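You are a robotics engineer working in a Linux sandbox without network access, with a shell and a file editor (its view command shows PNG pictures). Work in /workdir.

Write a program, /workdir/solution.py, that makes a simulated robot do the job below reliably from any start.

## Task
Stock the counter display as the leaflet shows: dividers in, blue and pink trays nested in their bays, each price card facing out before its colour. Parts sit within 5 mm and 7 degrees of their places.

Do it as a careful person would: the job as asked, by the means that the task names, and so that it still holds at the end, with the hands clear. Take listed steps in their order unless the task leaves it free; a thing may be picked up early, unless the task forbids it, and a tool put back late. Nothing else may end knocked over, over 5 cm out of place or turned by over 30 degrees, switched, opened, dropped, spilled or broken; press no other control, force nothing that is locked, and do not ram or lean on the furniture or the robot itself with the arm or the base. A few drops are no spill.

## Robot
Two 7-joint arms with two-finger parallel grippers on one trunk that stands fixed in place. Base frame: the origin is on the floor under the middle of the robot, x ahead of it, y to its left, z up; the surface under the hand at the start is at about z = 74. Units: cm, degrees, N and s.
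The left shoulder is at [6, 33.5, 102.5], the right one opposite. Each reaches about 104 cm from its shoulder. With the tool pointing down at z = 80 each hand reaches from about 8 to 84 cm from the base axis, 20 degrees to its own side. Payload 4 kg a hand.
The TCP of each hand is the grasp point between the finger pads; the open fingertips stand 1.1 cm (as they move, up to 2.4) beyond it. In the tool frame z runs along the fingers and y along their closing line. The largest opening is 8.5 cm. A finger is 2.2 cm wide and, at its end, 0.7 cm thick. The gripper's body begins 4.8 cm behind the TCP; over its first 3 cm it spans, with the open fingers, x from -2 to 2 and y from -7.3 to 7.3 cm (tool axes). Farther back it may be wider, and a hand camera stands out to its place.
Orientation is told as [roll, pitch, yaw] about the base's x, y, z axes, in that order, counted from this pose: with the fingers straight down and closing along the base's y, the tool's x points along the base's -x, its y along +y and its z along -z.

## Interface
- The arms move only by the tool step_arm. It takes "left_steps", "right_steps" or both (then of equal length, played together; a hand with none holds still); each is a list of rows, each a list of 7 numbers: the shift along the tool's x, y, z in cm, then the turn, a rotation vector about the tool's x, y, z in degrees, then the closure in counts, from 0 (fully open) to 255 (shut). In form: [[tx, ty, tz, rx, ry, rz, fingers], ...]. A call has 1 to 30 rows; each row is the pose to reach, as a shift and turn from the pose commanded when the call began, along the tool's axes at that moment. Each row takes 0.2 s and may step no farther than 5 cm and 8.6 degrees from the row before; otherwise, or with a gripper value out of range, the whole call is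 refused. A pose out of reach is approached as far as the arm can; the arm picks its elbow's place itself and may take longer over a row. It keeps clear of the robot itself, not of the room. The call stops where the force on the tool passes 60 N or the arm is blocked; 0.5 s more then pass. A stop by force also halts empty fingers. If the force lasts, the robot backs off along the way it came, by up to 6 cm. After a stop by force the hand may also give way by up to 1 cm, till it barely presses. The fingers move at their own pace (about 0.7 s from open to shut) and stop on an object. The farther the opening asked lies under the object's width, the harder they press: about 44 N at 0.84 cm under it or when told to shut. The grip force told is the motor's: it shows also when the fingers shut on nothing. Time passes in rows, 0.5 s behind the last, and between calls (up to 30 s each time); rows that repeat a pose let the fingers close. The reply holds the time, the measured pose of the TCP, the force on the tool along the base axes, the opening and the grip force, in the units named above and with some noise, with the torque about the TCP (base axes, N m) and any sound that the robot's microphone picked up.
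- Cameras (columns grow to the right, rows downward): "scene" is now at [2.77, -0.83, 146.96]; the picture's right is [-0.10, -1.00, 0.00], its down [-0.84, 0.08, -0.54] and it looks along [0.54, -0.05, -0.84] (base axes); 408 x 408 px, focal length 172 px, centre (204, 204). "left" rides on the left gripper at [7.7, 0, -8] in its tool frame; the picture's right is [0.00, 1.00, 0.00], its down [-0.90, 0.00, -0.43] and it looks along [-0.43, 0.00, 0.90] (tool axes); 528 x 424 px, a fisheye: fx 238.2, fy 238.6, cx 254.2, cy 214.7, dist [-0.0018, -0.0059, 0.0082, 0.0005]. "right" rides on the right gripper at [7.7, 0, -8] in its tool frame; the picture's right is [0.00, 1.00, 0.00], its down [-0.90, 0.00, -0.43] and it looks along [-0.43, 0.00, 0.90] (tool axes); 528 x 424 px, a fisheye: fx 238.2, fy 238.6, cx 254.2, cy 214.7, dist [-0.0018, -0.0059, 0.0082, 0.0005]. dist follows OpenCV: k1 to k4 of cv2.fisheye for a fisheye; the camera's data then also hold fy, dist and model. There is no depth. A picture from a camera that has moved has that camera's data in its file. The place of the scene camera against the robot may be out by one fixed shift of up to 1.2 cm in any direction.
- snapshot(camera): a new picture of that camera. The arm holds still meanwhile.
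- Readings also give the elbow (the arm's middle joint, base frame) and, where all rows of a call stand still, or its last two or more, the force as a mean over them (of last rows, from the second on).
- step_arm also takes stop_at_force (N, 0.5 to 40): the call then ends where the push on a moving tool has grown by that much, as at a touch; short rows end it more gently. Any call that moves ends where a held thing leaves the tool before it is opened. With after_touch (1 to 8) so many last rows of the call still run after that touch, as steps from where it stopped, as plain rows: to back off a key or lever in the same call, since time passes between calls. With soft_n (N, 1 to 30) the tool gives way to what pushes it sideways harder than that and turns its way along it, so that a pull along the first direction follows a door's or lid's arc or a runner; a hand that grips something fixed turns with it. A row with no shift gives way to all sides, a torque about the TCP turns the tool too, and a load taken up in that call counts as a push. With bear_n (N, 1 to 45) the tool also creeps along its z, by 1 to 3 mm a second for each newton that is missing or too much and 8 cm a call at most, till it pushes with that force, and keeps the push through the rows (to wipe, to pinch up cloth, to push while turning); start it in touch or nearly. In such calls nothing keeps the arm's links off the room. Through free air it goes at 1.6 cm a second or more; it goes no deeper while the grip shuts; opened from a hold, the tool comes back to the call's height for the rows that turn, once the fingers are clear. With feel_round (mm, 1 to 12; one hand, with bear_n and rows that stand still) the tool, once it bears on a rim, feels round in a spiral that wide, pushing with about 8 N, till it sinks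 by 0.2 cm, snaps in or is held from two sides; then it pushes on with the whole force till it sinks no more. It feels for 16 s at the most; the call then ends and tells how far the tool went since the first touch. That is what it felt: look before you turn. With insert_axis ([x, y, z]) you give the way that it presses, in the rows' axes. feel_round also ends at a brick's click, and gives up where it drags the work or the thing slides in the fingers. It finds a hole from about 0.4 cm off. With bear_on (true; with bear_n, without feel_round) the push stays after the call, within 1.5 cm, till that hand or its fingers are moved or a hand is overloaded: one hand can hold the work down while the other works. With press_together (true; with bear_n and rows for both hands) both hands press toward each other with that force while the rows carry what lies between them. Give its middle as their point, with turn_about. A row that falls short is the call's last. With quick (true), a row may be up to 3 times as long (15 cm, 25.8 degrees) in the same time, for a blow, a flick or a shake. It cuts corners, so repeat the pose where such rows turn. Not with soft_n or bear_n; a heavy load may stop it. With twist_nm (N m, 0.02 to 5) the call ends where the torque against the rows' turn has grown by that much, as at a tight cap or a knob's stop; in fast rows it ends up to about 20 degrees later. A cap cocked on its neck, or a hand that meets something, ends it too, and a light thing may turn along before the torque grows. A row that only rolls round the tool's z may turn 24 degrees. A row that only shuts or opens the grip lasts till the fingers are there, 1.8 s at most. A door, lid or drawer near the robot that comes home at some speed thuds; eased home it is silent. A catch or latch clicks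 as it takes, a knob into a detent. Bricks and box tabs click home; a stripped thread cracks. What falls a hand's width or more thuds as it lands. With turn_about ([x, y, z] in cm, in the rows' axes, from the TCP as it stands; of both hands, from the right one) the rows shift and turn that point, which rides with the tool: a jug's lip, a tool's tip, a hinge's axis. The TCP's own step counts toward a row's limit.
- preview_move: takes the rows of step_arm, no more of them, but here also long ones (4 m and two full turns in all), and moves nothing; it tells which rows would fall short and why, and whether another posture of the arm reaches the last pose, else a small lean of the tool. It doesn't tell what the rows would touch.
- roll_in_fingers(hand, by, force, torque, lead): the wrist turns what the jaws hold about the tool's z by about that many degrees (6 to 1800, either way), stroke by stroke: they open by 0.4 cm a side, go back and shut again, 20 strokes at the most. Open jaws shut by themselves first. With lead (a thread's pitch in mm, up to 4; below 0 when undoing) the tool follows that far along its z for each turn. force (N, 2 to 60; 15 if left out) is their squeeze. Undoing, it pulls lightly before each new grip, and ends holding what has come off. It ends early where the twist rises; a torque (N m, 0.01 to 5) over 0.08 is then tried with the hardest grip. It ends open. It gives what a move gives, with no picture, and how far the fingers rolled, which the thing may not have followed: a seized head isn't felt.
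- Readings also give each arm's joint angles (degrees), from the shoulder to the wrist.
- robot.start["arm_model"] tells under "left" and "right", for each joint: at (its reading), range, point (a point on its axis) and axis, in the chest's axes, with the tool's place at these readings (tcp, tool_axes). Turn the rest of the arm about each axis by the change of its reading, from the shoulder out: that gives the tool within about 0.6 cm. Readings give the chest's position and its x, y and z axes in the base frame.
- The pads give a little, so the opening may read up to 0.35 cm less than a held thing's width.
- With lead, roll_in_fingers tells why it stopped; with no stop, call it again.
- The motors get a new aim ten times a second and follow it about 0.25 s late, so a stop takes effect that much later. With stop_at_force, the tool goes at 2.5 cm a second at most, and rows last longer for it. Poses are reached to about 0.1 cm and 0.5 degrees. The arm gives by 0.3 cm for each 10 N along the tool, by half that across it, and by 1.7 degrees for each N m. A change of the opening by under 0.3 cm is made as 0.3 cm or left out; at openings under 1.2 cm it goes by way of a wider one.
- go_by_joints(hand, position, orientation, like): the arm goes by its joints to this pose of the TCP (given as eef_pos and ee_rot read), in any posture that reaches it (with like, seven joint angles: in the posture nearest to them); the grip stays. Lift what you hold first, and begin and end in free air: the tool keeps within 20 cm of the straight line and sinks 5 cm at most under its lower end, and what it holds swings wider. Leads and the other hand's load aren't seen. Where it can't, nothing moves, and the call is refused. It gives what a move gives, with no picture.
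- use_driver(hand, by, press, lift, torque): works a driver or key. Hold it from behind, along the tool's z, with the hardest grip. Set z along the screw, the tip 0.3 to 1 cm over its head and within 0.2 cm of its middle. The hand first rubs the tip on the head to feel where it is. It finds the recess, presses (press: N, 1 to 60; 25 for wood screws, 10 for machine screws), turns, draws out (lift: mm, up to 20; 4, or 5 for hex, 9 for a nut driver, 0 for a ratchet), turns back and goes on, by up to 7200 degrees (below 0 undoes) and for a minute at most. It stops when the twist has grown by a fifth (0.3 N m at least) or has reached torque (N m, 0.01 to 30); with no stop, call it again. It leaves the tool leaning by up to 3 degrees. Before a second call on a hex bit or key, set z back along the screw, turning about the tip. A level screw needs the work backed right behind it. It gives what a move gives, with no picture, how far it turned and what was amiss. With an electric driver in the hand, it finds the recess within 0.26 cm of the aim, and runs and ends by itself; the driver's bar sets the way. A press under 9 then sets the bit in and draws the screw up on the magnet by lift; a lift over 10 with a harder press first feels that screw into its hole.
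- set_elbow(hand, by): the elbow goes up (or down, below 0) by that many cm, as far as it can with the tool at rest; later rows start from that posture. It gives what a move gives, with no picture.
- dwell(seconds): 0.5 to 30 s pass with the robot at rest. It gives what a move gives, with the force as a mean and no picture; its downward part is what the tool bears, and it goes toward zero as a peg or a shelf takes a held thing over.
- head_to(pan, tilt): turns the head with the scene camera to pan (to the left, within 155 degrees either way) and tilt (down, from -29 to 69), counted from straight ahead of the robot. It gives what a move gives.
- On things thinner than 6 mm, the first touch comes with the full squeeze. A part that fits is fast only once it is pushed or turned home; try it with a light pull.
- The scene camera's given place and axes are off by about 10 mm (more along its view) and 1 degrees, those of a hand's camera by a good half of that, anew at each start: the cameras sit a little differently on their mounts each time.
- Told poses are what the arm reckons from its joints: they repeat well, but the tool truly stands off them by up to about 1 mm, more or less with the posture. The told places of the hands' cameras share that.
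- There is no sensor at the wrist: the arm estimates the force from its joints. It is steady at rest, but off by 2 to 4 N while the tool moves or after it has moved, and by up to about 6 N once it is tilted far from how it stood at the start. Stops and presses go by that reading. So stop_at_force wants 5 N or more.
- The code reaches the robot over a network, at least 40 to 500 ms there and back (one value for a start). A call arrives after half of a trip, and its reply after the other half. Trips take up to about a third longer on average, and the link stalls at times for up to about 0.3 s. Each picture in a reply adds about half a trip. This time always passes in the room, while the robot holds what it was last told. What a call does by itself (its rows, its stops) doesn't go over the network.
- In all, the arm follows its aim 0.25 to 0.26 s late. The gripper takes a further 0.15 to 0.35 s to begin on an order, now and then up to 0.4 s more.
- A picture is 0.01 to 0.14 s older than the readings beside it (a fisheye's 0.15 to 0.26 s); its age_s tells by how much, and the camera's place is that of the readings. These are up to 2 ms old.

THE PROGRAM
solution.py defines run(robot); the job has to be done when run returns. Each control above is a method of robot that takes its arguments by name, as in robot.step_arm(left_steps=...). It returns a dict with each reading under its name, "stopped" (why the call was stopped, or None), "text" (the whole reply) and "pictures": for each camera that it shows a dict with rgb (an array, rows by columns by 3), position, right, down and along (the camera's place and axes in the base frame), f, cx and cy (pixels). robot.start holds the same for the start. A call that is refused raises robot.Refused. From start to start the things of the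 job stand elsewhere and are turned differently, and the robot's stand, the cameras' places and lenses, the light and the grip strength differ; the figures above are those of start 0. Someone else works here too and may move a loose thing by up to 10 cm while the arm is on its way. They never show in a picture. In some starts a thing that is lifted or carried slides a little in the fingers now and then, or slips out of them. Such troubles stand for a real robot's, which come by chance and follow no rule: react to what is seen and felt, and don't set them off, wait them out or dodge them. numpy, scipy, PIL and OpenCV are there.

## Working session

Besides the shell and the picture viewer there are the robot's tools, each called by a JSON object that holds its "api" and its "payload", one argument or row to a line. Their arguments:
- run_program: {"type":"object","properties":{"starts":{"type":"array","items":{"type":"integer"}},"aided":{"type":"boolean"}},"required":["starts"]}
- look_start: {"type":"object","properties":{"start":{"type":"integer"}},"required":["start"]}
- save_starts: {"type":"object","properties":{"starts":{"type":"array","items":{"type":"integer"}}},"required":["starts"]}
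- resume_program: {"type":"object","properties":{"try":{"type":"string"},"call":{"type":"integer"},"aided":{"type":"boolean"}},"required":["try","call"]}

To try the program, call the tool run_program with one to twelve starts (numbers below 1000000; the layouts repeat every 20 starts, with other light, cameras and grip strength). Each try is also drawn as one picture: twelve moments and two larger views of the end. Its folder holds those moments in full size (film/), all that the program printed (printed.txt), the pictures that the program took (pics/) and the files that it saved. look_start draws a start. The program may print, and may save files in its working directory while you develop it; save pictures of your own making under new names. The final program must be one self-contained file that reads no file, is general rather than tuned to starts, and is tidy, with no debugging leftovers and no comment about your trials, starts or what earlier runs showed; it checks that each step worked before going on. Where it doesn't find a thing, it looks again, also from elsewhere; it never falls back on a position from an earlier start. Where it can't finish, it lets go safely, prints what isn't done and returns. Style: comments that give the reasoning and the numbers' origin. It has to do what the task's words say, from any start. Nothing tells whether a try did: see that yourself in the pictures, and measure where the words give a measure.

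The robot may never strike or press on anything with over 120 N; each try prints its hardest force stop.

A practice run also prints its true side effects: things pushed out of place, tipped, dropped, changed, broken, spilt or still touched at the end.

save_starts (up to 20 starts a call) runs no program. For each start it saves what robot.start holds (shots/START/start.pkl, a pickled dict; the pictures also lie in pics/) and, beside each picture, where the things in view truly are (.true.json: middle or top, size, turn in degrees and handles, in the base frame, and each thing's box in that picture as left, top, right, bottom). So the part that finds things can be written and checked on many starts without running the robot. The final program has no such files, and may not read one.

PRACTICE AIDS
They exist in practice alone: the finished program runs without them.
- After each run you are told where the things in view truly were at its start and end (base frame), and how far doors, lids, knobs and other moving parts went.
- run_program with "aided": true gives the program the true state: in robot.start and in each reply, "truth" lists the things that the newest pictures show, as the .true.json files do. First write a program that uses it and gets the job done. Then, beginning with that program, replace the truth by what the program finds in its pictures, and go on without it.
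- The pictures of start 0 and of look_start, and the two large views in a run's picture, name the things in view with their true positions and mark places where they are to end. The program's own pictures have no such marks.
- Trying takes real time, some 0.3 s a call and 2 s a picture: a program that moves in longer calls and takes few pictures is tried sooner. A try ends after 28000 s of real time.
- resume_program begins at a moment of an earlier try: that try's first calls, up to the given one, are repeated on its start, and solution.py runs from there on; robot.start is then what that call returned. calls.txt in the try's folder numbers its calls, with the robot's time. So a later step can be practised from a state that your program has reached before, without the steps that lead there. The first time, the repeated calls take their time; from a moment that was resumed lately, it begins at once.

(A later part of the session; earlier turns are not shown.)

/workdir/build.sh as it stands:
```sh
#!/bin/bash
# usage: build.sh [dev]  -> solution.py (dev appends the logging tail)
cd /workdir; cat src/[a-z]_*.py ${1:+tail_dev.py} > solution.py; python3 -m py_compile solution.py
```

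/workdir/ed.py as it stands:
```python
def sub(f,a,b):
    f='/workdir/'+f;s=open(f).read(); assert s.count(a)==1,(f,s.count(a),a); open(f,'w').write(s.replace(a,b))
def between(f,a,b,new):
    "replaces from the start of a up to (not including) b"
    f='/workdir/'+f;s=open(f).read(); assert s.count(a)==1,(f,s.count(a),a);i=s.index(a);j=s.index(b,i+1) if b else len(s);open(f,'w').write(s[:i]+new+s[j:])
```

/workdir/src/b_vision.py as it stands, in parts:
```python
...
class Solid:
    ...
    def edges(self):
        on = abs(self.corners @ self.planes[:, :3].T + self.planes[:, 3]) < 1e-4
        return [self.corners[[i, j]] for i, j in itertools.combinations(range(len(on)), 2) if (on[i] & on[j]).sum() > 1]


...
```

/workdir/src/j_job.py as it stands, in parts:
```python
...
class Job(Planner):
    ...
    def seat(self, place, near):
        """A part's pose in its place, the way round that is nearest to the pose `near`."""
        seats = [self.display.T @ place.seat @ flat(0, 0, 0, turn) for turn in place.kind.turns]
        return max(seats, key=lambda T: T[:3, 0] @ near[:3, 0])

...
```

```bash
cd /workdir; cat src/c_models.py src/d_search.py; head -c 600 src/a_geometry.py; cat tail_dev.py | cut -c1-220
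```

```text
# ---------------------------------------------------------------- the things (sizes measured in close-up pictures)

DECK, RAIL = 2.2, 3.4       # heights of the display's deck and of its slotted rails
SLOTS = (-12.8, 0.0, 12.8)
BAYS = {"blue": 6.4, "pink": -6.4}      # the leaflet has blue on the left, as seen from the front
CHANNEL_X, CHANNEL_FLOOR, CHANNEL_TOP = -10.06, 0.6, 2.76       # where the cards stand
NEST = 0.6                  # rise from one nested tray to the next


def display_shape():
    """Origin under the middle of the deck, x toward the header."""
    wall, rail, channel = (165, 163, 158), (105, 105, 108), (75, 75, 78)
    width = (-14.5, 14.5)
    header = box((9.6, 9.85), width, (0, 10), wall)
    solids = [box((-9.6, 9.6), width, (0, DECK), TINTS["grey"]), box((-9.85, -9.6), width, (0, RAIL), wall), header,
              box((9.58, 9.6), (-14.3, 14.3), (7.1, 9.9), TINTS["green"])]
    ends = [-14.5, *(y + side * 0.35 for y in SLOTS for side in (-1, 1)), 14.5]
    solids += [box(xs, ys, (DECK, RAIL), rail) for xs in ((-9.6, -8.5), (8.5, 9.6)) for ys in zip(ends[::2], ends[1::2])]
    for y in BAYS.values():
        solids.append(box((-10.45, -9.85), (y - 2.5, y + 2.5), (0.2, 1.03), channel))
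        for side in (-1, 1):
            solids += [box((-10.3, -9.85), (y + side * 3.13, y + side * 3.31), (0.2, CHANNEL_TOP), channel),
                       box((-10.45, -10.3), (y + side * 2.5, y + side * 3.31), (0.2, CHANNEL_TOP), channel)]
    return Shape(solids, 0.6, [box((-10.45, 9.85), width, (0, RAIL), wall), header])


def divider_shape():
    """Origin under the middle of the foot, x along the plate."""
    outline = (9.45, 0), (9.45, 4), (9.15, 4.7), (8.45, 5)
    plate = Solid([(side * x, y, z) for side in (-1, 1) for y in (-0.15, 0.15) for x, z in outline], (205, 203, 198))
    return Shape([plate, box((-7.5, 7.5), (-0.9, 0.9), (0, 0.2), (170, 168, 162))], 0.45)


def tray_shape(tint):
    """Origin under the middle of the floor, x along the tray. The walls slope by 28 degrees up to a bead."""
    colour = np.array(TINTS[tint])
    solids = [box((-5.8, 5.8), (-3.36, 3.36), (0, 0.15), colour)]
    ring = [(1, 1), (-1, 1), (-1, -1), (1, -1)]
    for pair in zip(ring, ring[1:] + ring[:1]):
        solids += [Solid([(sx * (x - d), sy * (y - d), z) for sx, sy in pair for d in (0, 0.2)
                          for x, y, z in ((5.8, 3.36, 0), (7.7, 5.2, 3.6))], colour),
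                   Solid([(sx * (7.75 - d), sy * (5.25 - d), z) for sx, sy in pair for d in (0, 0.3) for z in (3.4, 3.7)],
                         1.1 * colour)]
    outline = (5.8, 3.36, 0), (7.8, 5.3, 3.4), (7.8, 5.3, 3.7)
    return Shape(solids, 0.6, [Solid([(sx * x, sy * y, z) for sx, sy in ring for x, y, z in outline], colour)])


def card_shape(tint):
    """Origin in the middle of the lower edge; the printed face looks along -x and is cream below a coloured band."""
    body = box((-0.08, 0.08), (-2.85, 2.85), (0, 4.6), 1.1 * np.array(TINTS[tint]))
    return Shape([body], 0.25, paint=[box((-0.09, -0.08), (-2.85, 2.85), (0, 3.24), (230, 218, 195))])


def block_shape():
    """The wooden stand of the cards, with two slots across x."""
    wood, width = TINTS["wood"], (-3.75, 3.75)
    ribs = [box((x + side * 0.16, x + side * 1.35), width, (0.8, 2), wood) for x in (-2.5, 2.5) for side in (-1, 1)]
    return Shape([box((-3.85, 3.85), width, (0, 0.8), wood), *ribs], 0.5, [box((-3.85, 3.85), width, (0, 2), wood)])


def table_shape():
    """The table, which stands in a corner of the room. Origin at the top's free corner, at the front left."""
    top, floor = ((0, 70), (-140, 0)), box((-200, 70), (-140, 200), (-75, -74), (190, 165, 145))
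    walls = [box((-60, 90), (-170, -138), (0, 99), UNKNOWN), box((72, 90), (-170, 30), (0, 99), UNKNOWN)]
    return Shape([box(*top, (-2.5, -0.1), TINTS["table"])], 2.0, [box(*top, (-74, 0), UNKNOWN), *walls], [floor, *walls])


DISPLAY, BLOCK, TOP = display_shape(), block_shape(), table_shape()
LEAFLET = Shape([Solid([(x + d, y, z) for d in (0, 0.3) for y in (-21, 21) for x, z in ((-4, 0), (9.7, 26.4))],
                       (190, 186, 175))], 1.0)      # an A3 board that leans back by 28 degrees
CARTON = Shape([box((-7.5, 7.5), (-15, 9.5), (0, 13), UNKNOWN)], 3.0)       # oversize: it is only placed by its colour
STAND = Shape([box((-10, 15.5), (-45.5, 45.5), (70, 74), (60, 60, 65))], 50.0)      # the plate that bears the arms


def gripper_shape(opening):
    """What the gripper hides from its own camera, in the tool frame. The tips draw back as the fingers open."""
    inner, tip = opening / 2, np.interp(opening, (0, 4, 8.5), (2.5, 2.3, 1.3))
    solids = [box((-3.8, 3.8), (-3.8, 3.8), (-9, -6.0), UNKNOWN)]
    for side in (-1, 1):
        pad = [(inner - 0.1, tip), (inner + 0.9, tip), (inner + 1.5, tip - 0.7), (inner + 1.5, tip - 4), (inner - 0.1, tip - 4)]
        links = [(inner, tip - 3.9), (inner + 3.1, tip - 4.1), (7.0, -6.8), (1, -8), (0.5 * inner, tip - 6.5)]
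        solids += [Solid([(x, side * y, z) for x in (-half, half) for y, z in outline], UNKNOWN)
                   for outline, half in ((pad, 1.2), (links, 1.5))]
    return Shape(solids, 3.0)


# ---------------------------------------------------------------- finding things by their colour

CELL = 0.4      # cm per cell of the maps of the table
TABLE = 74.0    # its nominal height
TABLE_AREA = ((12, 108), (-80, 72))


def chroma(rgb):
    rgb = np.asarray(rgb, np.float32) + 2
    return np.log(rgb[..., [0, 2]] / rgb[..., [1]])


def tint_shares(view):
    """For each tint, how much each pixel has of it; and which pixels count (not the robot's own hand)."""
    pixels = view.grid(4)
    hidden = np.isfinite(cast(view.hiding, view.T[:3, 3], view.rays(pixels.reshape(-1, 2)))[0])
    free = cv2.resize((view.shows(pixels) & ~hidden.reshape(pixels.shape[:2])).astype(np.float32), view.rgb.shape[1::-1])
    smooth = cv2.GaussianBlur(view.rgb, (0, 0), 0.7)
    # The bare table is darker than the things on it, so the commonest darker colour tells the picture's colour cast.
    spots = view.project(np.stack(np.meshgrid(np.arange(36, 80), np.arange(-60, 60), TABLE), -1)[:, :, 0])
    seen = np.vstack([TINTS["table"], sample(smooth, spots)[view.shows(spots) & (sample(free, spots) > 0.9)]])
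    bare = chroma(seen[seen.sum(1) <= np.median(seen.sum(1))])
    brown = np.median(bare, axis=0)
    for _ in range(6):
        weight = np.exp(-0.5 * ((bare - brown) ** 2).sum(1) / 0.05 ** 2) + 1e-9
        brown = weight @ bare / weight.sum()
    colours = chroma(smooth) + chroma(TINTS["table"]) - brown
    nearness = {name: np.exp(-norm(colours - chroma(tint), axis=-1) / 0.03) for name, tint in TINTS.items()}
    total = sum(nearness.values())
    nearness["any"] = total - nearness["table"]
    return {name: (free * near / total).astype(np.float32) for name, near in nearness.items()}, free


def tint_map(views, tint, points):
    """How surely each point lies in a thing of this tint: all views that show the point must show the tint there."""
    share, count = np.zeros(points.shape[:2]), np.zeros(points.shape[:2])
    for view in views:
        view.tints = view.tints or tint_shares(view)
        pixels = view.project(points)
        weight = view.shows(pixels) * unit(view.T[:3, 3] - points)[..., 2] ** 2     # steep views are seldom blocked
        share += weight * sample(view.tints[0][tint], pixels)
        count += weight * sample(view.tints[1], pixels)
    return ((share / (count + 0.05)) ** 3).astype(np.float32)


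def candidates(views, patches, table, yaws, area=TABLE_AREA, sides=((1, 0), (0, -1), (0, 1), (-1, 0))):
    """Level poses, best first, at which the patches show their tints and the strips beside them do not.

    A patch is a level rectangle about the thing's origin: (tint, height, half length in x, half length in y).
    """
    xs, ys = (np.arange(*span, CELL) for span in area)
    maps = [tint_map(views, tint, np.stack(np.meshgrid(xs, ys, table + height, indexing="ij"), -1)[:, :, 0])
            for tint, height, *_ in patches]
    best, best_yaw = np.full((len(xs), len(ys)), -1.0), np.zeros((len(xs), len(ys)))
    for yaw in yaws:
        score = 0
        for tints, (_, _, *halves) in zip(maps, patches):
            size = int((norm(halves) + 2.5) / CELL)
            local = np.stack(np.mgrid[-size:size + 1, -size:size + 1], -1) * CELL @ flat(0, 0, 0, yaw)[:2, :2]

            def mean(middle, extent):
                kernel = np.clip(0.5 + (extent - abs(local - middle)).min(-1) / CELL, 0, 1)
                return cv2.filter2D(tints, -1, kernel / kernel.sum(), borderType=cv2.BORDER_REPLICATE)

            strips = [mean(np.multiply(side, np.add(halves, 1.1)), np.where(side, 0.5, halves)) for side in sides]
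            score += mean(0, np.array(halves)) - 0.5 * (np.max(strips, 0) + np.mean(strips, 0))
        best_yaw[score > best] = yaw
        best = np.maximum(best, score)
    best = (best / len(patches)).astype(np.float32)
    peaks = np.argwhere((best == cv2.dilate(best, np.ones((9, 9)))) & (best > 0.08))
    peaks = peaks[np.argsort(-best[tuple(peaks.T)])]
    return [(best[i, j], flat(xs[i], ys[j], table, best_yaw[i, j])) for i, j in peaks]


def hue(rgb):
    """A colour as three numbers. Brightness counts little, since lamps and shadows change it."""
    return np.concatenate([chroma(rgb), 0.15 * np.log(rgb.sum(-1, keepdims=True) + 6)], -1)


def strangeness(view, shape, scene):
    """Two maps at half size: how much more a pixel looks like the shape than like the scene, and the scene's depth."""
    pixels, scene = view.grid(2), [*scene, *view.hiding]
    depth = cast(scene, view.T[:3, 3], view.rays(pixels.reshape(-1, 2)))[0].reshape(pixels.shape[:2])
    known, seen = hue(view.colours(scene, pixels)), hue(sample(cv2.blur(view.rgb, (2, 2)), pixels))
    usable = view.shows(pixels) & np.isfinite(known).all(-1) & (depth < 80)
    seen -= np.median((seen - known)[usable], axis=0)
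    own = np.min([norm(seen - hue(solid.colour), axis=-1) for solid in shape.solids], axis=0)
    gain = np.where(usable, np.tanh((norm(seen - known, axis=-1) - own) / 0.06), 0)
    return gain.astype(np.float32), np.minimum(depth, 999).astype(np.float32)


def tumbled(views, shape, scene, point):
    """The pose, in any attitude and within 16 cm of a point on the table, that covers most of what the scene lacks."""
    maps = [strangeness(view, shape, scene) for view in views]
    sizes = np.array([ConvexHull(solid.corners).area for solid in shape.solids])
    plates = RANDOM.choice(shape.solids, 150, p=sizes / sizes.sum())
    inside = [RANDOM.dirichlet([1 / len(each.corners)] * len(each.corners)) @ each.corners - shape.middle for each in plates]
    normals = [np.linalg.svd(each.corners - each.centre)[2][2] for each in plates]

    def cover(points, normals=None):
        gains = []
        for view, (gain, depth) in zip(views, maps):
            pixels, rays = (view.project(points) - 0.5) / 2, points - view.T[:3, 3]
            hidden = norm(rays, axis=-1) > sample(depth, pixels) + 0.3
            area = 1 if normals is None else 0.15 + abs((unit(rays) * normals).sum(-1))     # a plate covers little edge-on
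            gains.append(np.where(hidden, -0.1, sample(gain, pixels)) * area)
        return np.mean(gains, axis=0)

    def merit(rows):
        turns = Rotation.from_rotvec(rows[:, 3:], degrees=True).as_matrix().transpose(0, 2, 1)
        return cover(inside @ turns + rows[:, None, :3], normals @ turns).mean(1)

    cloud = point + RANDOM.uniform((-16, -16, 0), (16, 16, 8), (200, 200, 3))
    weight = cover(cloud).ravel().clip(0.01) ** 4
    middles = RANDOM.choice(cloud.reshape(-1, 3), 200, p=weight / weight.sum())
    best = evolve(merit, np.hstack([middles, RANDOM.uniform(-130, 130, (200, 3))]), 100)[0]
    return pose(best[:3], best[3:]) @ pose(-shape.middle)
import itertools

import cv2
import numpy as np
from numpy.lib.stride_tricks import sliding_window_view
from scipy.ndimage import gaussian_filter1d, maximum_filter, minimum_filter
from scipy.sparse.csgraph import dijkstra
from scipy.spatial import ConvexHull
from scipy.spatial.transform import Rotation
from scipy.stats import qmc

inv = np.linalg.inv
norm = np.linalg.norm


# ---------------------------------------------------------------- poses (4 x 4 matrices; cm and degrees)

def pose(xyz=(0, 0, 0), turn=(0, 0, 0)):
    """The pose with this origin and this rotation vector."""
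    T = np.ey

# ---- development logging
import functools, time as _time, pickle as _pickle
np.set_printoptions(precision=2, suppress=True, linewidth=200)
_log = open("log.txt", "w"); _state = dict(calls=0, t=0, depth=0, truth=[], trace=[])
def log(*a): print("%3d %5.0f " % (_state["calls"], _state["t"]) + "  " * _state["depth"], *a, file=_log, flush=True)
def _fmt(x):
    if isinstance(x, Body): return "%s%s" % (x.name, six(x.T))
    if isinstance(x, Arm): return x.name
    if isinstance(x, Place): return "place%s" % x.seat[:3, 3]
    if isinstance(x, Kind): return x.name
    if isinstance(x, np.ndarray): return str(six(x)[:3]) if x.shape == (4, 4) else str(x)
    if isinstance(x, (list, tuple)): return "[%d]" % len(x) if len(x) > 5 or any(isinstance(v, View) for v in x) else "(" + ", ".join(map(_fmt, x)) + ")"
    if isinstance(x, float): return "%.2f" % x
    return str(x)
def _wrap(cls, name, after=None, before=False):
    f = getattr(cls, name)
    @functools.wraps(f)
    def g(self, *a, **k):
        if before: log(name, *map(_fmt, a))
        _state["depth"] += 1
        try: r = f(self, *a, **k)
        except Exception as e:
            _state["depth"] -= 1; log(name, "RAISED", repr(e)); raise
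        _state["depth"] -= 1
        if after: after(self, r, *a, **k)
        return r
    setattr(cls, name, g)
DROPS = []     # (word, index of the step_arm call while holding, fraction of its rows)
def _inject(f, k):
    job = _state.get("job"); arm = job and job.arm
    if not (arm and arm.holds() and arm.name + "_steps" in k):
        if not (arm and arm.holds()): _state["held"] = 0
        return f(**k)
    _state["held"] = _state.get("held", 0) + 1
    if not (DROPS and DROPS[0][0] in job.part.name and DROPS[0][1] == _state["held"]): return f(**k)
    rows = k[arm.name + "_steps"]; i = int(DROPS.pop(0)[2] * len(rows)); rows = rows + rows[-1:] * 4
    rows = rows[:i] + [r[:6] + [215] for r in rows[i:i + 3]]
    f(**{**k, arm.name + "_steps": rows[:30]}); _state["calls"] += 1
    r = f(**{arm.name + "_steps": [[0] * 6 + [255]] * 4}); r["stopped"] = "INJECTED drop"
    return r
class _Robot:
    def __init__(s, r): s._r = r; s.start = r.start; s.Refused = r.Refused
    def __getattr__(s, n):
        f = getattr(s._r, n)
        def g(**k):
            r = _inject(f, k) if n == "step_arm" else f(**k); _state["calls"] += 1; _state["t"] = r.get("time", _state["t"])
            if "left_joint angles" in r: _state["trace"].append((_state["calls"], n, {k: v for k, v in r.items() if k.startswith(("left_", "right_"))}))
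            if r.get("truth"): _state["truth"] = r["truth"]
            odd = [l for l in r["text"].split("\n") if any(w in l for w in ("sound", "heard", "thud", "reach", "short"))]
            if n == "set_elbow": return r
            if n == "preview_move": "every row" in r["text"] or log("  preview", r["text"][:130])
            elif r["stopped"] or odd: log("!!", (r["stopped"] or "")[:90], odd, "" if "as much as was asked" in (r["stopped"] or "") else r["text"].replace("\n", " | "))
            return r
        return g
def _true(body):
    c = apply(body.T, (body.shape.outline.min(0) + body.shape.outline.max(0)) / 2)
    T = [t for t in _state["truth"] if body.name.split()[-1] in t["name"]]
    if not T: return ""
    t = min(T, key=lambda t: norm(c - t["centre"])); return "true-est %s yaw %s tilt %s" % (np.array(t["centre"]) - c, t["yaw"], t["tilt"])
_wrap(Survey, "refit", lambda s, r, b, v, *a: log("refit", _fmt(b), len(v), "share %.2f" % r, _true(b)))
_wrap(Survey, "calibrate", lambda s, r, *a: (log("calibrate", r, _fmt(s.display), [six(x.mount) for x in s.arms]), _pickle.dump((s.display.T, {x.name: x.mount for x in s.arms}), open("cal.pkl", "wb"))))
_wrap(Job, "choose", lambda s, r, *a: log("choose", _fmt((r.part, r.arm, r.part.kind.grasps.index(r.grasp), r.place, r.cost)) if isinstance(r, Move) else "stroke " + _fmt((r.part, r.arm, r.course[1], r.course[2])) + " ya
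_wrap(Job, "settle", lambda s, r, p, *a: log("filled", np.array(s.part.miss(s.seat(p, s.part.T)))))
_wrap(Job, "carry_out"); _wrap(Job, "recover", before=True)
_wrap(Job, "workable", lambda s, r, m, T: r or log("not workable", m.arm.name, T[:2, 3], m.part.kind.grasps.index(m.grasp)))
_wrap(Job, "push", lambda s, r, k: log("pushed", s.arm.tool[:3, 3], s.arm.joints.round()))
_wrap(Job, "locate", lambda s, r, p, v: log("located" if p in s.bodies else "NOT located", p.name, p.middle(), "up", p.T[2, :3], _true(p)))
_wrap(Job, "ledge", lambda s, r, *a: log("ledge", r is not None and apply(inv(s.top.T) @ r, (0, 0, 2.3))))
_wrap(Job, "head_lead", lambda s, r, *a: log("head_lead %.2f" % r))
def _keep(name):
    f = getattr(Job, name)
    def g(s, place):
        _state["job"] = s
        _state.setdefault("states", {})[_state["calls"]] = dict(action=name, place=s.places.index(place), table=s.table, mounts=[a.mount for a in s.arms], asked=[a.asked for a in s.arms], arm=s.arm and s.arm.name, home=s
            bodies=[(b.name, b.T, getattr(b, "place", None) and s.places.index(b.place) + 1, b is s.part, b in s.lost) for b in s.bodies + s.lost])
        _pickle.dump(_state["states"], open("states.pkl", "wb"))
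        return f(s, place)
    setattr(Job, name, g)
_keep("advance"); _keep("recover")
_wrap(Job, "shift_part", lambda s, r, goal, *a, **k: log("shift", r, "off", six(inv(goal) @ s.part.T), "z %.2f" % (s.part.T[2, 3] - s.table), "open", s.arm.opening, "j", s.arm.joints.round()))
_wrap(Job, "free_hand", before=True); _wrap(Survey, "review", before=True); _wrap(Survey, "overview", before=True)
_wrap(Survey, "faces_out", lambda s, r, *a: log("faces_out", r))
_mh = Job.measure
def _measure(s, views, play, frame, *a):
    arm, part = s.arm, s.part
    T0, D0 = part.T, s.display.T; _state["fits"] = 0
    _state.setdefault("measures", []).append(dict(call=_state["calls"], play=play, frame=frame, part=part.number, stack=[b.number for b in (a[0] if a else [])], views=[(v.arm.name, v.T, [(h.T, x.opening) for h, x in zip(
        bodies=[(b.name, b.number, b.T, getattr(b, "place", None) and s.places.index(b.place) + 1) for b in s.bodies], truth=_state["truth"]))
    try: return _mh(s, views, play, frame, *a)
    finally: log("held:" if arm.holds() else "seated:", six(inv(frame) @ part.T @ inv(T0) @ frame), "D", six(inv(D0) @ s.display.T)[[0, 1, 2, 5]], "share %.2f/%.2f" % (_ag(views[-1:], part, s.bodies), _ag(views, s.displa
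Job.measure = _measure
_wrap(Job, "slide_tray", before=True)
_wrap(Job, "release_height", lambda s, r, *a: s.arm and s.arm.holds() and log("short", r))
_ag = agreement
_fit = fit
def fit(*a):
    _state["fits"] = _state.get("fits", 0) + 1
    return _fit(*a)
_run = run
def run(robot):
    t = _time.process_time()
    try: _run(_Robot(robot))
    finally: log("cpu", _time.process_time() - t); _pickle.dump(_state["trace"], open("trace.pkl", "wb")); _pickle.dump(_state.get("measures"), open("measures.pkl", "wb"))
```

```bash
cd /workdir; python3 - <<'EOF'
from ed import *
sub('src/a_geometry.py','''import itertools

import cv2''','''"""Stocks the counter display as the leaflet shows: three dividers, blue and pink trays by turns, two price cards.

The things are found by their colours in pictures of the hand cameras and measured by fitting models of their edges.
The places leave only 1.5 to 3 mm, less than the cameras' told poses are off. So the cameras' mounts are calibrated on
the display, and each held part is fitted together with the display, in the same pictures, just over its seat.
Every part is checked by sight once it is let go. After anything amiss (a slip, a thing that has been moved, a slot
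that was missed) the hand is emptied, the spot is looked over, and the work goes on from what is seen there.
"""
import itertools

import cv2''')
EOF
./build.sh dev; cp -r src old/src_036; ls old | tail -3; cat tr.sh lg.sh; cat ends.py | head -30
```

```text
t2.py
t3.py
t4.py
#!/bin/bash
# troubles, relocations and poor measurements of a run
for d in runs/$1_*; do echo "== $d"; grep -E "RAISED|located|slide_tray|overview|fits ([2-9]|[0-9][0-9])|share 0\.[0-5][0-9]/" $d/log.txt | grep -v -E "(shift_part|measure) RAISED|^  0 " | sed -E 's/ +/ /g; s/carry_out RAISED Trouble//' | cut -c1-${W:-150}; grep -c "choose stroke" $d/log.txt | grep -v '^0'; done
#!/bin/bash
# usage: lg.sh RUN [extra filter] -> condensed logs
for d in runs/$1_*; do echo "== $d"; grep -v -E "preview|not workable|as much as|shift True|refit|faces_out|calibrate|overview${2:+|$2}" $d/log.txt | cut -c1-${W:-200}; done
"montage of the last close-up of each try of a run"
import sys,glob,cv2,numpy as np,json,off
from dev import *
ims=[]
for d in sorted(glob.glob(f'runs/{sys.argv[1]}_*')):
    fs=sorted([f for f in glob.glob(d+'/pics/*.png') if '/000_' not in f],key=lambda f:int(f.split('/')[-1].split('_')[0]))
    im=cv2.imread(fs[-2 if len(sys.argv)<3 else -1])[40:360,40:470].copy();cv2.putText(im,d.split('start')[1],(5,22),0,.8,(0,255,255),2);ims.append(im)
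mont(ims,'v/ends.png',cols=4,scale=1)
```

{"api": "run_program", "payload": {
  "starts": [444,445,446,447,448,449,450,451,452,453,454,455]
}}

```text
start 444: the program ran to its end; ended at 1165 s after 581 calls; force stops 0; side effects: none; picture: runs/036_start444/film.png
truly, at the start (base frame, cm): shelf divider middle [31.2, -18.6, 76.5], turned -91.0 degrees; shelf divider middle [36.8, 0.0, 76.5], turned -84.0 degrees; shelf divider middle [43.1, -6.5, 76.5], turned -79.0 degrees; snack tray middle [63.0, 24.5, 75.9], turned -108.0 degrees; snack tray middle [51.1, -49.3, 75.9], turned 100.0 degrees; snack tray middle [44.2, 43.1, 75.9], turned 20.0 degrees; snack tray middle [64.3, -28.6, 75.9], turned -90.0 degrees; snack tray middle [38.9, 22.3, 75.9], turned -84.0 degrees; snack tray middle [43.6, -26.6, 75.9], turned -95.0 degrees; snack tray middle [73.0, 44.5, 75.9], turned -174.0 degrees; price card middle [74.8, -41.2, 77.1], turned -91.0 degrees; price card middle [69.8, -41.1, 77.1], turned -91.0 degrees; counter display middle [57.7, -2.0, 79.0], turned -90.0 degrees; ticket block middle [72.3, -41.2, 75.0], turned -91.0 degrees; leaflet middle [86.5, 7.2, 87.3], turned -90.0 degrees
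truly, at the end (base frame, cm): shelf divider middle [58.0, 10.8, 78.7], turned 0.0 degrees; shelf divider middle [58.0, -2.0, 78.7], turned 0.0 degrees; shelf divider middle [58.1, -14.7, 78.7], turned 0.0 degrees; snack tray middle [58.1, 4.4, 79.2], turned -90.0 degrees; snack tray middle [58.1, 4.4, 78.7], turned -90.0 degrees; snack tray middle [58.1, 4.4, 78.1], turned 90.0 degrees; snack tray middle [58.2, 4.4, 79.8], turned -90.0 degrees; snack tray middle [58.0, -8.4, 78.1], turned 90.0 degrees; snack tray middle [58.0, -8.3, 78.7], turned -90.0 degrees; snack tray middle [58.0, -8.3, 79.2], turned 90.0 degrees; price card middle [48.0, 4.3, 76.9], turned -90.0 degrees; price card middle [48.1, -8.4, 76.9], turned -90.0 degrees
the divider slipped out of the fingers; looking again
the fingers missed the blue tray; looking again
the blue card slipped out of the fingers; looking again
The display is stocked.

start 445: the program ran to its end; ended at 1267 s after 630 calls; force stops 0; side effects: none; picture: runs/036_start445/film.png
truly, at the start (base frame, cm): shelf divider middle [29.2, -0.1, 76.5], turned 91.0 degrees; shelf divider middle [33.3, 0.5, 76.5], turned -94.0 degrees; shelf divider middle [38.6, 5.1, 76.5], turned -83.0 degrees; snack tray middle [65.1, 27.0, 75.9], turned -89.0 degrees; snack tray middle [43.4, -43.8, 75.9], turned 97.0 degrees; snack tray middle [37.2, 51.1, 75.9], turned -21.0 degrees; snack tray middle [61.3, -21.0, 75.9], turned -89.0 degrees; snack tray middle [40.5, 27.7, 75.9], turned 86.0 degrees; snack tray middle [43.4, -19.3, 75.9], turned 84.0 degrees; snack tray middle [72.0, 42.5, 75.9], turned 172.0 degrees; price card middle [71.0, -33.3, 77.1], turned -66.0 degrees; price card middle [66.5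, -35.4, 77.1], turned -66.0 degrees; counter display middle [52.7, 3.0, 79.0], turned -90.0 degrees; leaflet middle [81.7, -5.9, 87.3], turned -92.0 degrees; ticket block middle [68.8, -34.3, 75.0], turned -66.0 degrees
truly, at the end (base frame, cm): shelf divider middle [53.1, 3.0, 78.7], turned 180.0 degrees; shelf divider middle [53.1, -9.8, 78.7], turned 0.0 degrees; shelf divider middle [53.0, 15.8, 78.7], turned 0.0 degrees; snack tray middle [53.0, 9.3, 78.7], turned -90.0 degrees; snack tray middle [53.0, 9.3, 79.8], turned -90.0 degrees; snack tray middle [53.0, 9.3, 79.2], turned -90.0 degrees; snack tray middle [52.9, -3.4, 78.1], turned -90.0 degrees; snack tray middle [52.9, -3.4, 78.7], turned 90.0 degrees; snack tray middle [53.0, -3.4, 79.2], turned 90.0 degrees; price card middle [42.9, 9.4, 76.9], turned -90.0 degrees; price card middle [43.1, -3.4, 76.9], turned -90.0 degrees
the blue tray slipped out of the fingers; looking again
the fingers missed the pink tray; looking again
the pink card slipped out of the fingers; looking again
The display is stocked.

start 446: the program ran to its end; ended at 1265 s after 580 calls; force stops 0; side effects: none; picture: runs/036_start446/film.png
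truly, at the start (base frame, cm): shelf divider middle [38.5, 19.0, 76.5], turned 92.0 degrees; shelf divider middle [43.4, -1.5, 76.5], turned -83.0 degrees; shelf divider middle [49.3, 3.3, 76.5], turned -86.0 degrees; snack tray middle [70.0, 27.1, 75.9], turned -82.0 degrees; snack tray middle [56.2, -49.6, 75.9], turned -96.0 degrees; snack tray middle [59.2, 46.4, 75.9], turned -161.0 degrees; snack tray middle [71.5, -23.8, 75.9], turned 105.0 degrees; snack tray middle [49.8, 25.2, 75.9], turned -86.0 degrees; snack tray middle [51.7, -29.5, 75.9], turned 158.0 degrees; snack tray middle [77.5, 47.3, 75.9], turned 37.0 degrees; price card middle [76.3, -38.1, 77.1], turned -80.0 degrees; price card middle [71.3, -38.9, 77.1], turned -80.0 degrees; counter display middle [62.7, 3.0, 79.0], turned -90.0 degrees
truly, at the end (base frame, cm): shelf divider middle [63.1, 3.0, 78.7], turned 180.0 degrees; shelf divider middle [63.1, -9.8, 78.7], turned 0.0 degrees; shelf divider middle [62.9, 15.8, 78.7], turned 0.0 degrees; snack tray middle [63.0, 9.3, 79.2], turned -90.0 degrees; snack tray middle [63.0, 9.3, 79.8], turned 90.0 degrees; snack tray middle [63.0, 9.2, 78.1], turned -90.0 degrees; snack tray middle [63.0, 9.2, 78.7], turned 90.0 degrees; snack tray middle [63.0, -3.4, 78.7], turned -90.0 degrees; snack tray middle [63.0, -3.4, 78.1], turned 90.0 degrees; snack tray middle [63.1, -3.4, 79.2], turned 90.0 degrees; price card middle [53.0, 9.5, 76.9], turned -91.0 degrees; price card middle [53.0, -3.3, 76.9], turned -90.0 degrees
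the blue card slipped out of the fingers; looking again
The display is stocked.

start 447: the program ran to its end; ended at 1075 s after 509 calls; force stops 0; side effects: none; picture: runs/036_start447/film.png
truly, at the start (base frame, cm): shelf divider middle [22.2, -2.4, 76.5], turned 75.0 degrees; shelf divider middle [28.7, -14.9, 76.5], turned -89.0 degrees; shelf divider middle [34.2, -20.8, 76.5], turned -92.0 degrees; snack tray middle [61.0, 6.0, 75.9], turned -104.0 degrees; snack tray middle [42.5, -61.0, 75.9], turned 81.0 degrees; snack tray middle [37.9, 23.3, 75.9], turned 5.0 degrees; snack tray middle [50.0, -40.7, 75.9], turned -79.0 degrees; snack tray middle [35.8, 5.7, 75.9], turned -97.0 degrees; snack tray middle [31.1, -40.9, 75.9], turned -90.0 degrees; snack tray middle [66.1, 25.2, 75.9], turned -102.0 degrees; price card middle [62.0, -56.1, 77.1], turned -77.0 degrees; price card middle [57.1, -57.2, 77.1], turned -77.0 degrees; counter display middle [47.7, -17.0, 79.0], turned -90.0 degrees; leaflet middle [79.5, -26.5, 87.3], turned -89.0 degrees; ticket block middle [59.5, -56.6, 75.0], turned -77.0 degrees
truly, at the end (base frame, cm): shelf divider middle [48.0, -29.8, 78.7], turned 0.0 degrees; shelf divider middle [48.0, -16.9, 78.7], turned -180.0 degrees; shelf divider middle [48.0, -4.2, 78.7], turned -180.0 degrees; snack tray middle [48.1, -10.6, 78.7], turned -90.0 degrees; snack tray middle [48.1, -10.6, 79.2], turned 90.0 degrees; snack tray middle [48.0, -10.6, 78.1], turned 90.0 degrees; snack tray middle [48.1, -10.6, 79.8], turned 90.0 degrees; snack tray middle [48.0, -23.4, 78.1], turned 90.0 degrees; snack tray middle [48.0, -23.4, 79.2], turned -90.0 degrees; snack tray middle [48.0, -23.4,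 78.7], turned -90.0 degrees; price card middle [38.0, -10.5, 76.9], turned -90.0 degrees; price card middle [38.0, -23.4, 76.9], turned -90.0 degrees; ticket block middle [59.4, -56.6, 75.0], turned -78.0 degrees
the fingers missed the blue tray; looking again
The display is stocked.

start 448: the program ran to its end; ended at 956 s after 465 calls; force stops 0; side effects: none; picture: runs/036_start448/film.png
truly, at the start (base frame, cm): shelf divider middle [21.9, -7.8, 76.5], turned 102.0 degrees; shelf divider middle [29.0, -3.7, 76.5], turned -84.0 degrees; shelf divider middle [35.0, -0.6, 76.5], turned -90.0 degrees; snack tray middle [56.9, 25.1, 75.9], turned 135.0 degrees; snack tray middle [34.6, -49.6, 75.9], turned 101.0 degrees; snack tray middle [37.0, 42.8, 75.9], turned -87.0 degrees; snack tray middle [57.9, -26.8, 75.9], turned -66.0 degrees; snack tray middle [37.5, 23.7, 75.9], turned -93.0 degrees; snack tray middle [35.5, -29.6, 75.9], turned -48.0 degrees; snack tray middle [60.8, 43.7, 75.9], turned 78.0 degrees; price card middle [54.6, -41.2, 77.1], turned -86.0 degrees; price card middle [49.6, -41.6, 77.1], turned -86.0 degrees; counter display middle [47.7, -2.0, 79.0], turned -90.0 degrees; leaflet middle [80.1, -3.9, 87.3], turned -87.0 degrees; ticket block middle [52.1, -41.4, 75.0], turned -86.0 degrees
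truly, at the end (base frame, cm): shelf divider middle [48.0, -2.0, 78.7], turned 0.0 degrees; shelf divider middle [48.1, -14.8, 78.7], turned 0.0 degrees; shelf divider middle [47.9, 10.8, 78.7], turned 0.0 degrees; snack tray middle [48.1, 4.4, 78.7], turned 90.0 degrees; snack tray middle [48.1, 4.4, 79.2], turned -90.0 degrees; snack tray middle [48.1, 4.3, 78.1], turned 90.0 degrees; snack tray middle [48.1, 4.4, 79.8], turned -90.0 degrees; snack tray middle [48.0, -8.4, 78.7], turned 90.0 degrees; snack tray middle [48.0, -8.4, 78.1], turned 90.0 degrees; snack tray middle [48.0, -8.4, 79.2], turned 90.0 degrees; price card middle [38.0, 4.4, 76.9], turned -90.0 degrees; price card middle [37.9, -8.3, 76.9], turned -90.0 degrees; ticket block middle [52.0, -41.4, 75.0], turned -86.0 degrees
The display is stocked.

start 449: the program ran to its end; ended at 898 s after 441 calls; force stops 0; side effects: none; picture: runs/036_start449/film.png
truly, at the start (base frame, cm): shelf divider middle [38.9, -15.4, 76.5], turned -93.0 degrees; shelf divider middle [44.7, -6.1, 76.5], turned -93.0 degrees; shelf divider middle [49.0, -6.9, 76.5], turned -92.0 degrees; snack tray middle [69.8, 19.7, 75.9], turned 173.0 degrees; snack tray middle [45.3, -50.0, 75.9], turned -27.0 degrees; snack tray middle [51.9, 39.7, 75.9], turned 116.0 degrees; snack tray middle [72.9, -31.4, 75.9], turned -96.0 degrees; snack tray middle [43.1, 16.5, 75.9], turned -11.0 degrees; snack tray middle [51.3, -33.5, 75.9], turned -88.0 degrees; snack tray middle [83.1, 41.5, 75.9], turned 22.0 degrees; price card middle [63.7, -47.4, 77.1], turned -119.0 degrees; price card middle [59.4, -44.9, 77.1], turned -119.0 degrees; counter display middle [62.7, -7.0, 79.0], turned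 -90.0 degrees; ticket block middle [61.6, -46.1, 75.0], turned -119.0 degrees
truly, at the end (base frame, cm): shelf divider middle [63.1, -19.8, 78.7], turned 0.0 degrees; shelf divider middle [63.0, -6.9, 78.7], turned 0.0 degrees; shelf divider middle [62.9, 5.8, 78.7], turned -180.0 degrees; snack tray middle [63.2, -0.7, 78.7], turned -90.0 degrees; snack tray middle [63.2, -0.7, 79.2], turned 90.0 degrees; snack tray middle [63.2, -0.7, 78.1], turned 90.0 degrees; snack tray middle [63.2, -0.7, 79.8], turned -90.0 degrees; snack tray middle [63.0, -13.4, 78.1], turned 90.0 degrees; snack tray middle [63.0, -13.4, 78.7], turned -90.0 degrees; snack tray middle [63.0, -13.4, 79.2], turned 90.0 degrees; price card middle [53.0, -0.6, 76.9], turned -90.0 degrees; price card middle [52.9, -13.3, 76.9], turned -90.0 degrees
The display is stocked.

start 450: the program ran to its end; ended at 1008 s after 485 calls; force stops 0; side effects: none; picture: runs/036_start450/film.png
truly, at the start (base frame, cm): shelf divider middle [32.5, -3.7, 76.5], turned -77.0 degrees; shelf divider middle [39.2, 0.8, 76.5], turned -88.0 degrees; shelf divider middle [44.0, 1.0, 76.5], turned -87.0 degrees; snack tray middle [68.6, 22.3, 75.9], turned -93.0 degrees; snack tray middle [48.3, -48.0, 75.9], turned -53.0 degrees; snack tray middle [40.6, 44.9, 75.9], turned -78.0 degrees; snack tray middle [65.1, -24.7, 75.9], turned -91.0 degrees; snack tray middle [49.2, 24.2, 75.9], turned -87.0 degrees; snack tray middle [45.7, -30.8, 75.9], turned -96.0 degrees; snack tray middle [61.5, 41.8, 75.9], turned 56.0 degrees; price card middle [66.6, -41.9, 77.1], turned -94.0 degrees; price card middle [61.6, -41.6, 77.1], turned -94.0 degrees; counter display middle [57.7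, -2.0, 79.0], turned -90.0 degrees; ticket block middle [64.1, -41.7, 75.0], turned -94.0 degrees
truly, at the end (base frame, cm): shelf divider middle [58.0, -14.8, 78.7], turned 0.0 degrees; shelf divider middle [58.1, -2.0, 78.7], turned 0.0 degrees; shelf divider middle [58.1, 10.8, 78.7], turned 0.0 degrees; snack tray middle [58.0, 4.4, 79.2], turned -90.0 degrees; snack tray middle [57.9, 4.4, 78.7], turned -90.0 degrees; snack tray middle [57.9, 4.4, 78.1], turned 90.0 degrees; snack tray middle [58.0, 4.4, 79.8], turned -90.0 degrees; snack tray middle [58.1, -8.4, 78.7], turned -90.0 degrees; snack tray middle [58.1, -8.4, 78.1], turned -90.0 degrees; snack tray middle [58.2, -8.4, 79.2], turned 90.0 degrees; price card middle [47.9, 4.4, 76.9], turned -90.0 degrees; price card middle [47.9, -8.4, 76.9], turned -90.0 degrees
the blue tray slipped out of the fingers; looking again
The display is stocked.

start 451: the program ran to its end; ended at 983 s after 450 calls; force stops 0; side effects: none; picture: runs/036_start451/film.png
truly, at the start (base frame, cm): shelf divider middle [28.2, -16.5, 76.5], turned 95.0 degrees; shelf divider middle [34.1, -13.6, 76.5], turned -83.0 degrees; shelf divider middle [38.6, -12.0, 76.5], turned -90.0 degrees; snack tray middle [60.6, 12.8, 75.9], turned -74.0 degrees; snack tray middle [41.3, -56.3, 75.9], turned 96.0 degrees; snack tray middle [35.5, 34.0, 75.9], turned 85.0 degrees; snack tray middle [75.5, -33.2, 75.9], turned -104.0 degrees; snack tray middle [38.7, 15.2, 75.9], turned -84.0 degrees; snack tray middle [36.9, -37.6, 75.9], turned -117.0 degrees; snack tray middle [56.2, 31.1, 75.9], turned 176.0 degrees; price card middle [69.5, -51.8, 77.1], turned -123.0 degrees; price card middle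 [65.3, -49.1, 77.1], turned -123.0 degrees; counter display middle [52.7, -12.0, 79.0], turned -90.0 degrees; leaflet middle [82.2, 0.3, 87.3], turned -91.0 degrees; ticket block middle [67.4, -50.4, 75.0], turned -123.0 degrees
truly, at the end (base frame, cm): shelf divider middle [53.1, 0.8, 78.7], turned -180.0 degrees; shelf divider middle [53.1, -11.9, 78.7], turned 0.0 degrees; shelf divider middle [53.1, -24.8, 78.7], turned 0.0 degrees; snack tray middle [53.1, -5.5, 79.2], turned -91.0 degrees; snack tray middle [53.1, -5.5, 78.7], turned -91.0 degrees; snack tray middle [53.1, -5.5, 78.1], turned -91.0 degrees; snack tray middle [53.1, -5.5, 79.8], turned -91.0 degrees; snack tray middle [53.1, -18.4, 79.2], turned 91.0 degrees; snack tray middle [53.2, -18.4, 78.1], turned 91.0 degrees; snack tray middle [53.2, -18.4, 78.7], turned -89.0 degrees; price card middle [43.0, -5.5, 76.9], turned -90.0 degrees; price card middle [43.0, -18.5, 76.9], turned -90.0 degrees
The display is stocked.

start 452: the program ran to its end; ended at 832 s after 439 calls; force stops 0; side effects: none; picture: runs/036_start452/film.png
truly, at the start (base frame, cm): shelf divider middle [32.0, -8.5, 76.5], turned -93.0 degrees; shelf divider middle [39.2, -8.0, 76.5], turned -95.0 degrees; shelf divider middle [43.6, -12.0, 76.5], turned -90.0 degrees; snack tray middle [74.7, 12.3, 75.9], turned -77.0 degrees; snack tray middle [48.7, -60.5, 75.9], turned 47.0 degrees; snack tray middle [47.3, 29.6, 75.9], turned 19.0 degrees; snack tray middle [64.8, -37.0, 75.9], turned 91.0 degrees; snack tray middle [51.6, 11.5, 75.9], turned -73.0 degrees; snack tray middle [43.8, -34.2, 75.9], turned -85.0 degrees; snack tray middle [74.0, 29.9, 75.9], turned 82.0 degrees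; price card middle [68.4, -50.9, 77.1], turned -103.0 degrees; price card middle [63.5, -49.7, 77.1], turned -103.0 degrees; counter display middle [57.7, -12.0, 79.0], turned -90.0 degrees
truly, at the end (base frame, cm): shelf divider middle [58.1, -24.8, 78.7], turned 0.0 degrees; shelf divider middle [58.1, 0.8, 78.7], turned 0.0 degrees; shelf divider middle [58.1, -11.9, 78.7], turned 0.0 degrees; snack tray middle [58.0, -5.7, 78.7], turned -89.0 degrees; snack tray middle [58.0, -5.7, 79.2], turned 91.0 degrees; snack tray middle [58.0, -5.7, 78.1], turned 91.0 degrees; snack tray middle [58.0, -5.7, 79.8], turned 91.0 degrees; snack tray middle [58.0, -18.2, 78.1], turned -90.0 degrees; snack tray middle [58.0, -18.2, 78.7], turned -90.0 degrees; snack tray middle [58.1, -18.2, 79.2], turned 90.0 degrees; price card middle [47.9, -5.5, 76.9], turned -90.0 degrees; price card middle [48.0, -18.3, 76.9], turned -90.0 degrees
The display is stocked.

start 453: the program ran to its end; ended at 936 s after 484 calls; force stops 0; side effects: none; picture: runs/036_start453/film.png
truly, at the start (base frame, cm): shelf divider middle [29.7, -1.5, 76.5], turned -85.0 degrees; shelf divider middle [37.8, -1.9, 76.5], turned -104.0 degrees; shelf divider middle [70.0, 2.4, 76.5], turned 72.0 degrees; snack tray middle [60.1, 25.0, 75.9], turned -85.0 degrees; snack tray middle [41.3, -44.4, 75.9], turned -138.0 degrees; snack tray middle [34.9, 46.3, 75.9], turned -51.0 degrees; snack tray middle [64.4, -25.2, 75.9], turned -93.0 degrees; snack tray middle [32.7, 20.5, 75.9], turned 176.0 degrees; snack tray middle [32.6, -23.1, 75.9], turned 15.0 degrees; snack tray middle [57.8, 42.9, 75.9], turned 105.0 degrees; price card middle [67.1, -41.4, 77.1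], turned -105.0 degrees; price card middle [62.3, -40.1, 77.1], turned -105.0 degrees; counter display middle [52.7, -2.0, 79.0], turned -90.0 degrees
truly, at the end (base frame, cm): shelf divider middle [53.1, -14.8, 78.7], turned 0.0 degrees; shelf divider middle [53.1, -1.9, 78.7], turned -180.0 degrees; shelf divider middle [53.0, 10.8, 78.7], turned -180.0 degrees; snack tray middle [53.0, 4.4, 79.2], turned -90.0 degrees; snack tray middle [53.0, 4.4, 78.1], turned 90.0 degrees; snack tray middle [53.0, 4.4, 78.7], turned 90.0 degrees; snack tray middle [53.0, 4.4, 79.8], turned -90.0 degrees; snack tray middle [53.0, -8.4, 78.1], turned -90.0 degrees; snack tray middle [53.1, -8.4, 78.7], turned -90.0 degrees; snack tray middle [53.1, -8.3, 79.2], turned 90.0 degrees; price card middle [43.0, 4.5, 76.9], turned -90.0 degrees; price card middle [43.0, -8.4, 76.9], turned -90.0 degrees
the fingers missed the pink tray; looking again
The display is stocked.

start 454: the program ran to its end; ended at 1031 s after 480 calls; force stops 0; side effects: none; picture: runs/036_start454/film.png
truly, at the start (base frame, cm): shelf divider middle [33.3, -16.2, 76.5], turned -96.0 degrees; shelf divider middle [38.8, -8.1, 76.5], turned -95.0 degrees; shelf divider middle [44.0, -12.7, 76.5], turned -94.0 degrees; snack tray middle [64.4, 12.1, 75.9], turned -91.0 degrees; snack tray middle [47.6, -53.9, 75.9], turned 19.0 degrees; snack tray middle [40.5, 28.3, 75.9], turned -85.0 degrees; snack tray middle [70.3, -37.7, 75.9], turned -83.0 degrees; snack tray middle [45.9, 11.5, 75.9], turned -88.0 degrees; snack tray middle [46.5, -36.0, 75.9], turned -104.0 degrees; snack tray middle [59.9, 30.4, 75.9], turned -130.0 degrees; price card middle [69.3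, -51.7, 77.1], turned -106.0 degrees; price card middle [64.5, -50.3, 77.1], turned -106.0 degrees; counter display middle [57.7, -12.0, 79.0], turned -90.0 degrees; ticket block middle [66.9, -51.0, 75.0], turned -106.0 degrees
truly, at the end (base frame, cm): shelf divider middle [58.0, 0.8, 78.7], turned 0.0 degrees; shelf divider middle [58.0, -11.9, 78.7], turned 0.0 degrees; shelf divider middle [58.1, -24.8, 78.7], turned 0.0 degrees; snack tray middle [57.9, -5.5, 78.7], turned -90.0 degrees; snack tray middle [57.9, -5.5, 79.2], turned 90.0 degrees; snack tray middle [57.9, -5.5, 78.1], turned -90.0 degrees; snack tray middle [57.9, -5.5, 79.8], turned -90.0 degrees; snack tray middle [58.0, -18.4, 78.1], turned -90.0 degrees; snack tray middle [58.0, -18.4, 78.7], turned -90.0 degrees; snack tray middle [58.0, -18.4, 79.2], turned -90.0 degrees; price card middle [48.1, -5.6, 76.9], turned -90.0 degrees; price card middle [47.9, -18.3, 76.9], turned -90.0 degrees
The display is stocked.

start 455: the program ran to its end; ended at 1499 s after 669 calls; force stops 1, the hardest at 60 N; side effects: none; picture: runs/036_start455/film.png
truly, at the start (base frame, cm): shelf divider middle [28.9, -17.0, 76.5], turned 82.0 degrees; shelf divider middle [33.8, -7.0, 76.5], turned -90.0 degrees; shelf divider middle [38.3, -11.4, 76.5], turned 94.0 degrees; snack tray middle [64.6, 17.1, 75.9], turned -105.0 degrees; snack tray middle [41.1, -49.2, 75.9], turned 1.0 degrees; snack tray middle [41.2, 35.2, 75.9], turned 75.0 degrees; snack tray middle [72.3, -36.8, 75.9], turned -17.0 degrees; snack tray middle [39.4, 17.8, 75.9], turned -64.0 degrees; snack tray middle [41.6, -30.1, 75.9], turned -87.0 degrees; snack tray middle [68.5, 36.4, 75.9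], turned -143.0 degrees; price card middle [59.9, -41.4, 77.1], turned -84.0 degrees; price card middle [54.9, -41.9, 77.1], turned -84.0 degrees; ticket block middle [57.4, -41.7, 75.0], turned -84.0 degrees; counter display middle [52.7, -7.0, 79.0], turned -90.0 degrees
truly, at the end (base frame, cm): shelf divider middle [53.1, 5.8, 78.7], turned -180.0 degrees; shelf divider middle [53.0, -19.8, 78.7], turned 0.0 degrees; shelf divider middle [53.1, -7.0, 78.7], turned -180.0 degrees; snack tray middle [53.1, -0.6, 78.7], turned -90.0 degrees; snack tray middle [53.1, -0.6, 79.2], turned 90.0 degrees; snack tray middle [53.1, -0.6, 78.1], turned -90.0 degrees; snack tray middle [53.1, -0.6, 79.8], turned 90.0 degrees; snack tray middle [53.1, -13.4, 78.1], turned 90.0 degrees; snack tray middle [53.1, -13.4, 78.7], turned -90.0 degrees; snack tray middle [53.1, -13.4, 79.2], turned -90.0 degrees; price card middle [42.9, -0.7, 76.9], turned -90.0 degrees; price card middle [43.0, -13.3, 76.9], turned -90.0 degrees; ticket block middle [57.1, -41.7, 75.0], turned -84.0 degrees
the blue tray is not where it was; looking again
the blue card slipped out of the fingers; looking again
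the pink card slipped out of the fingers; looking again
The display is stocked.
```

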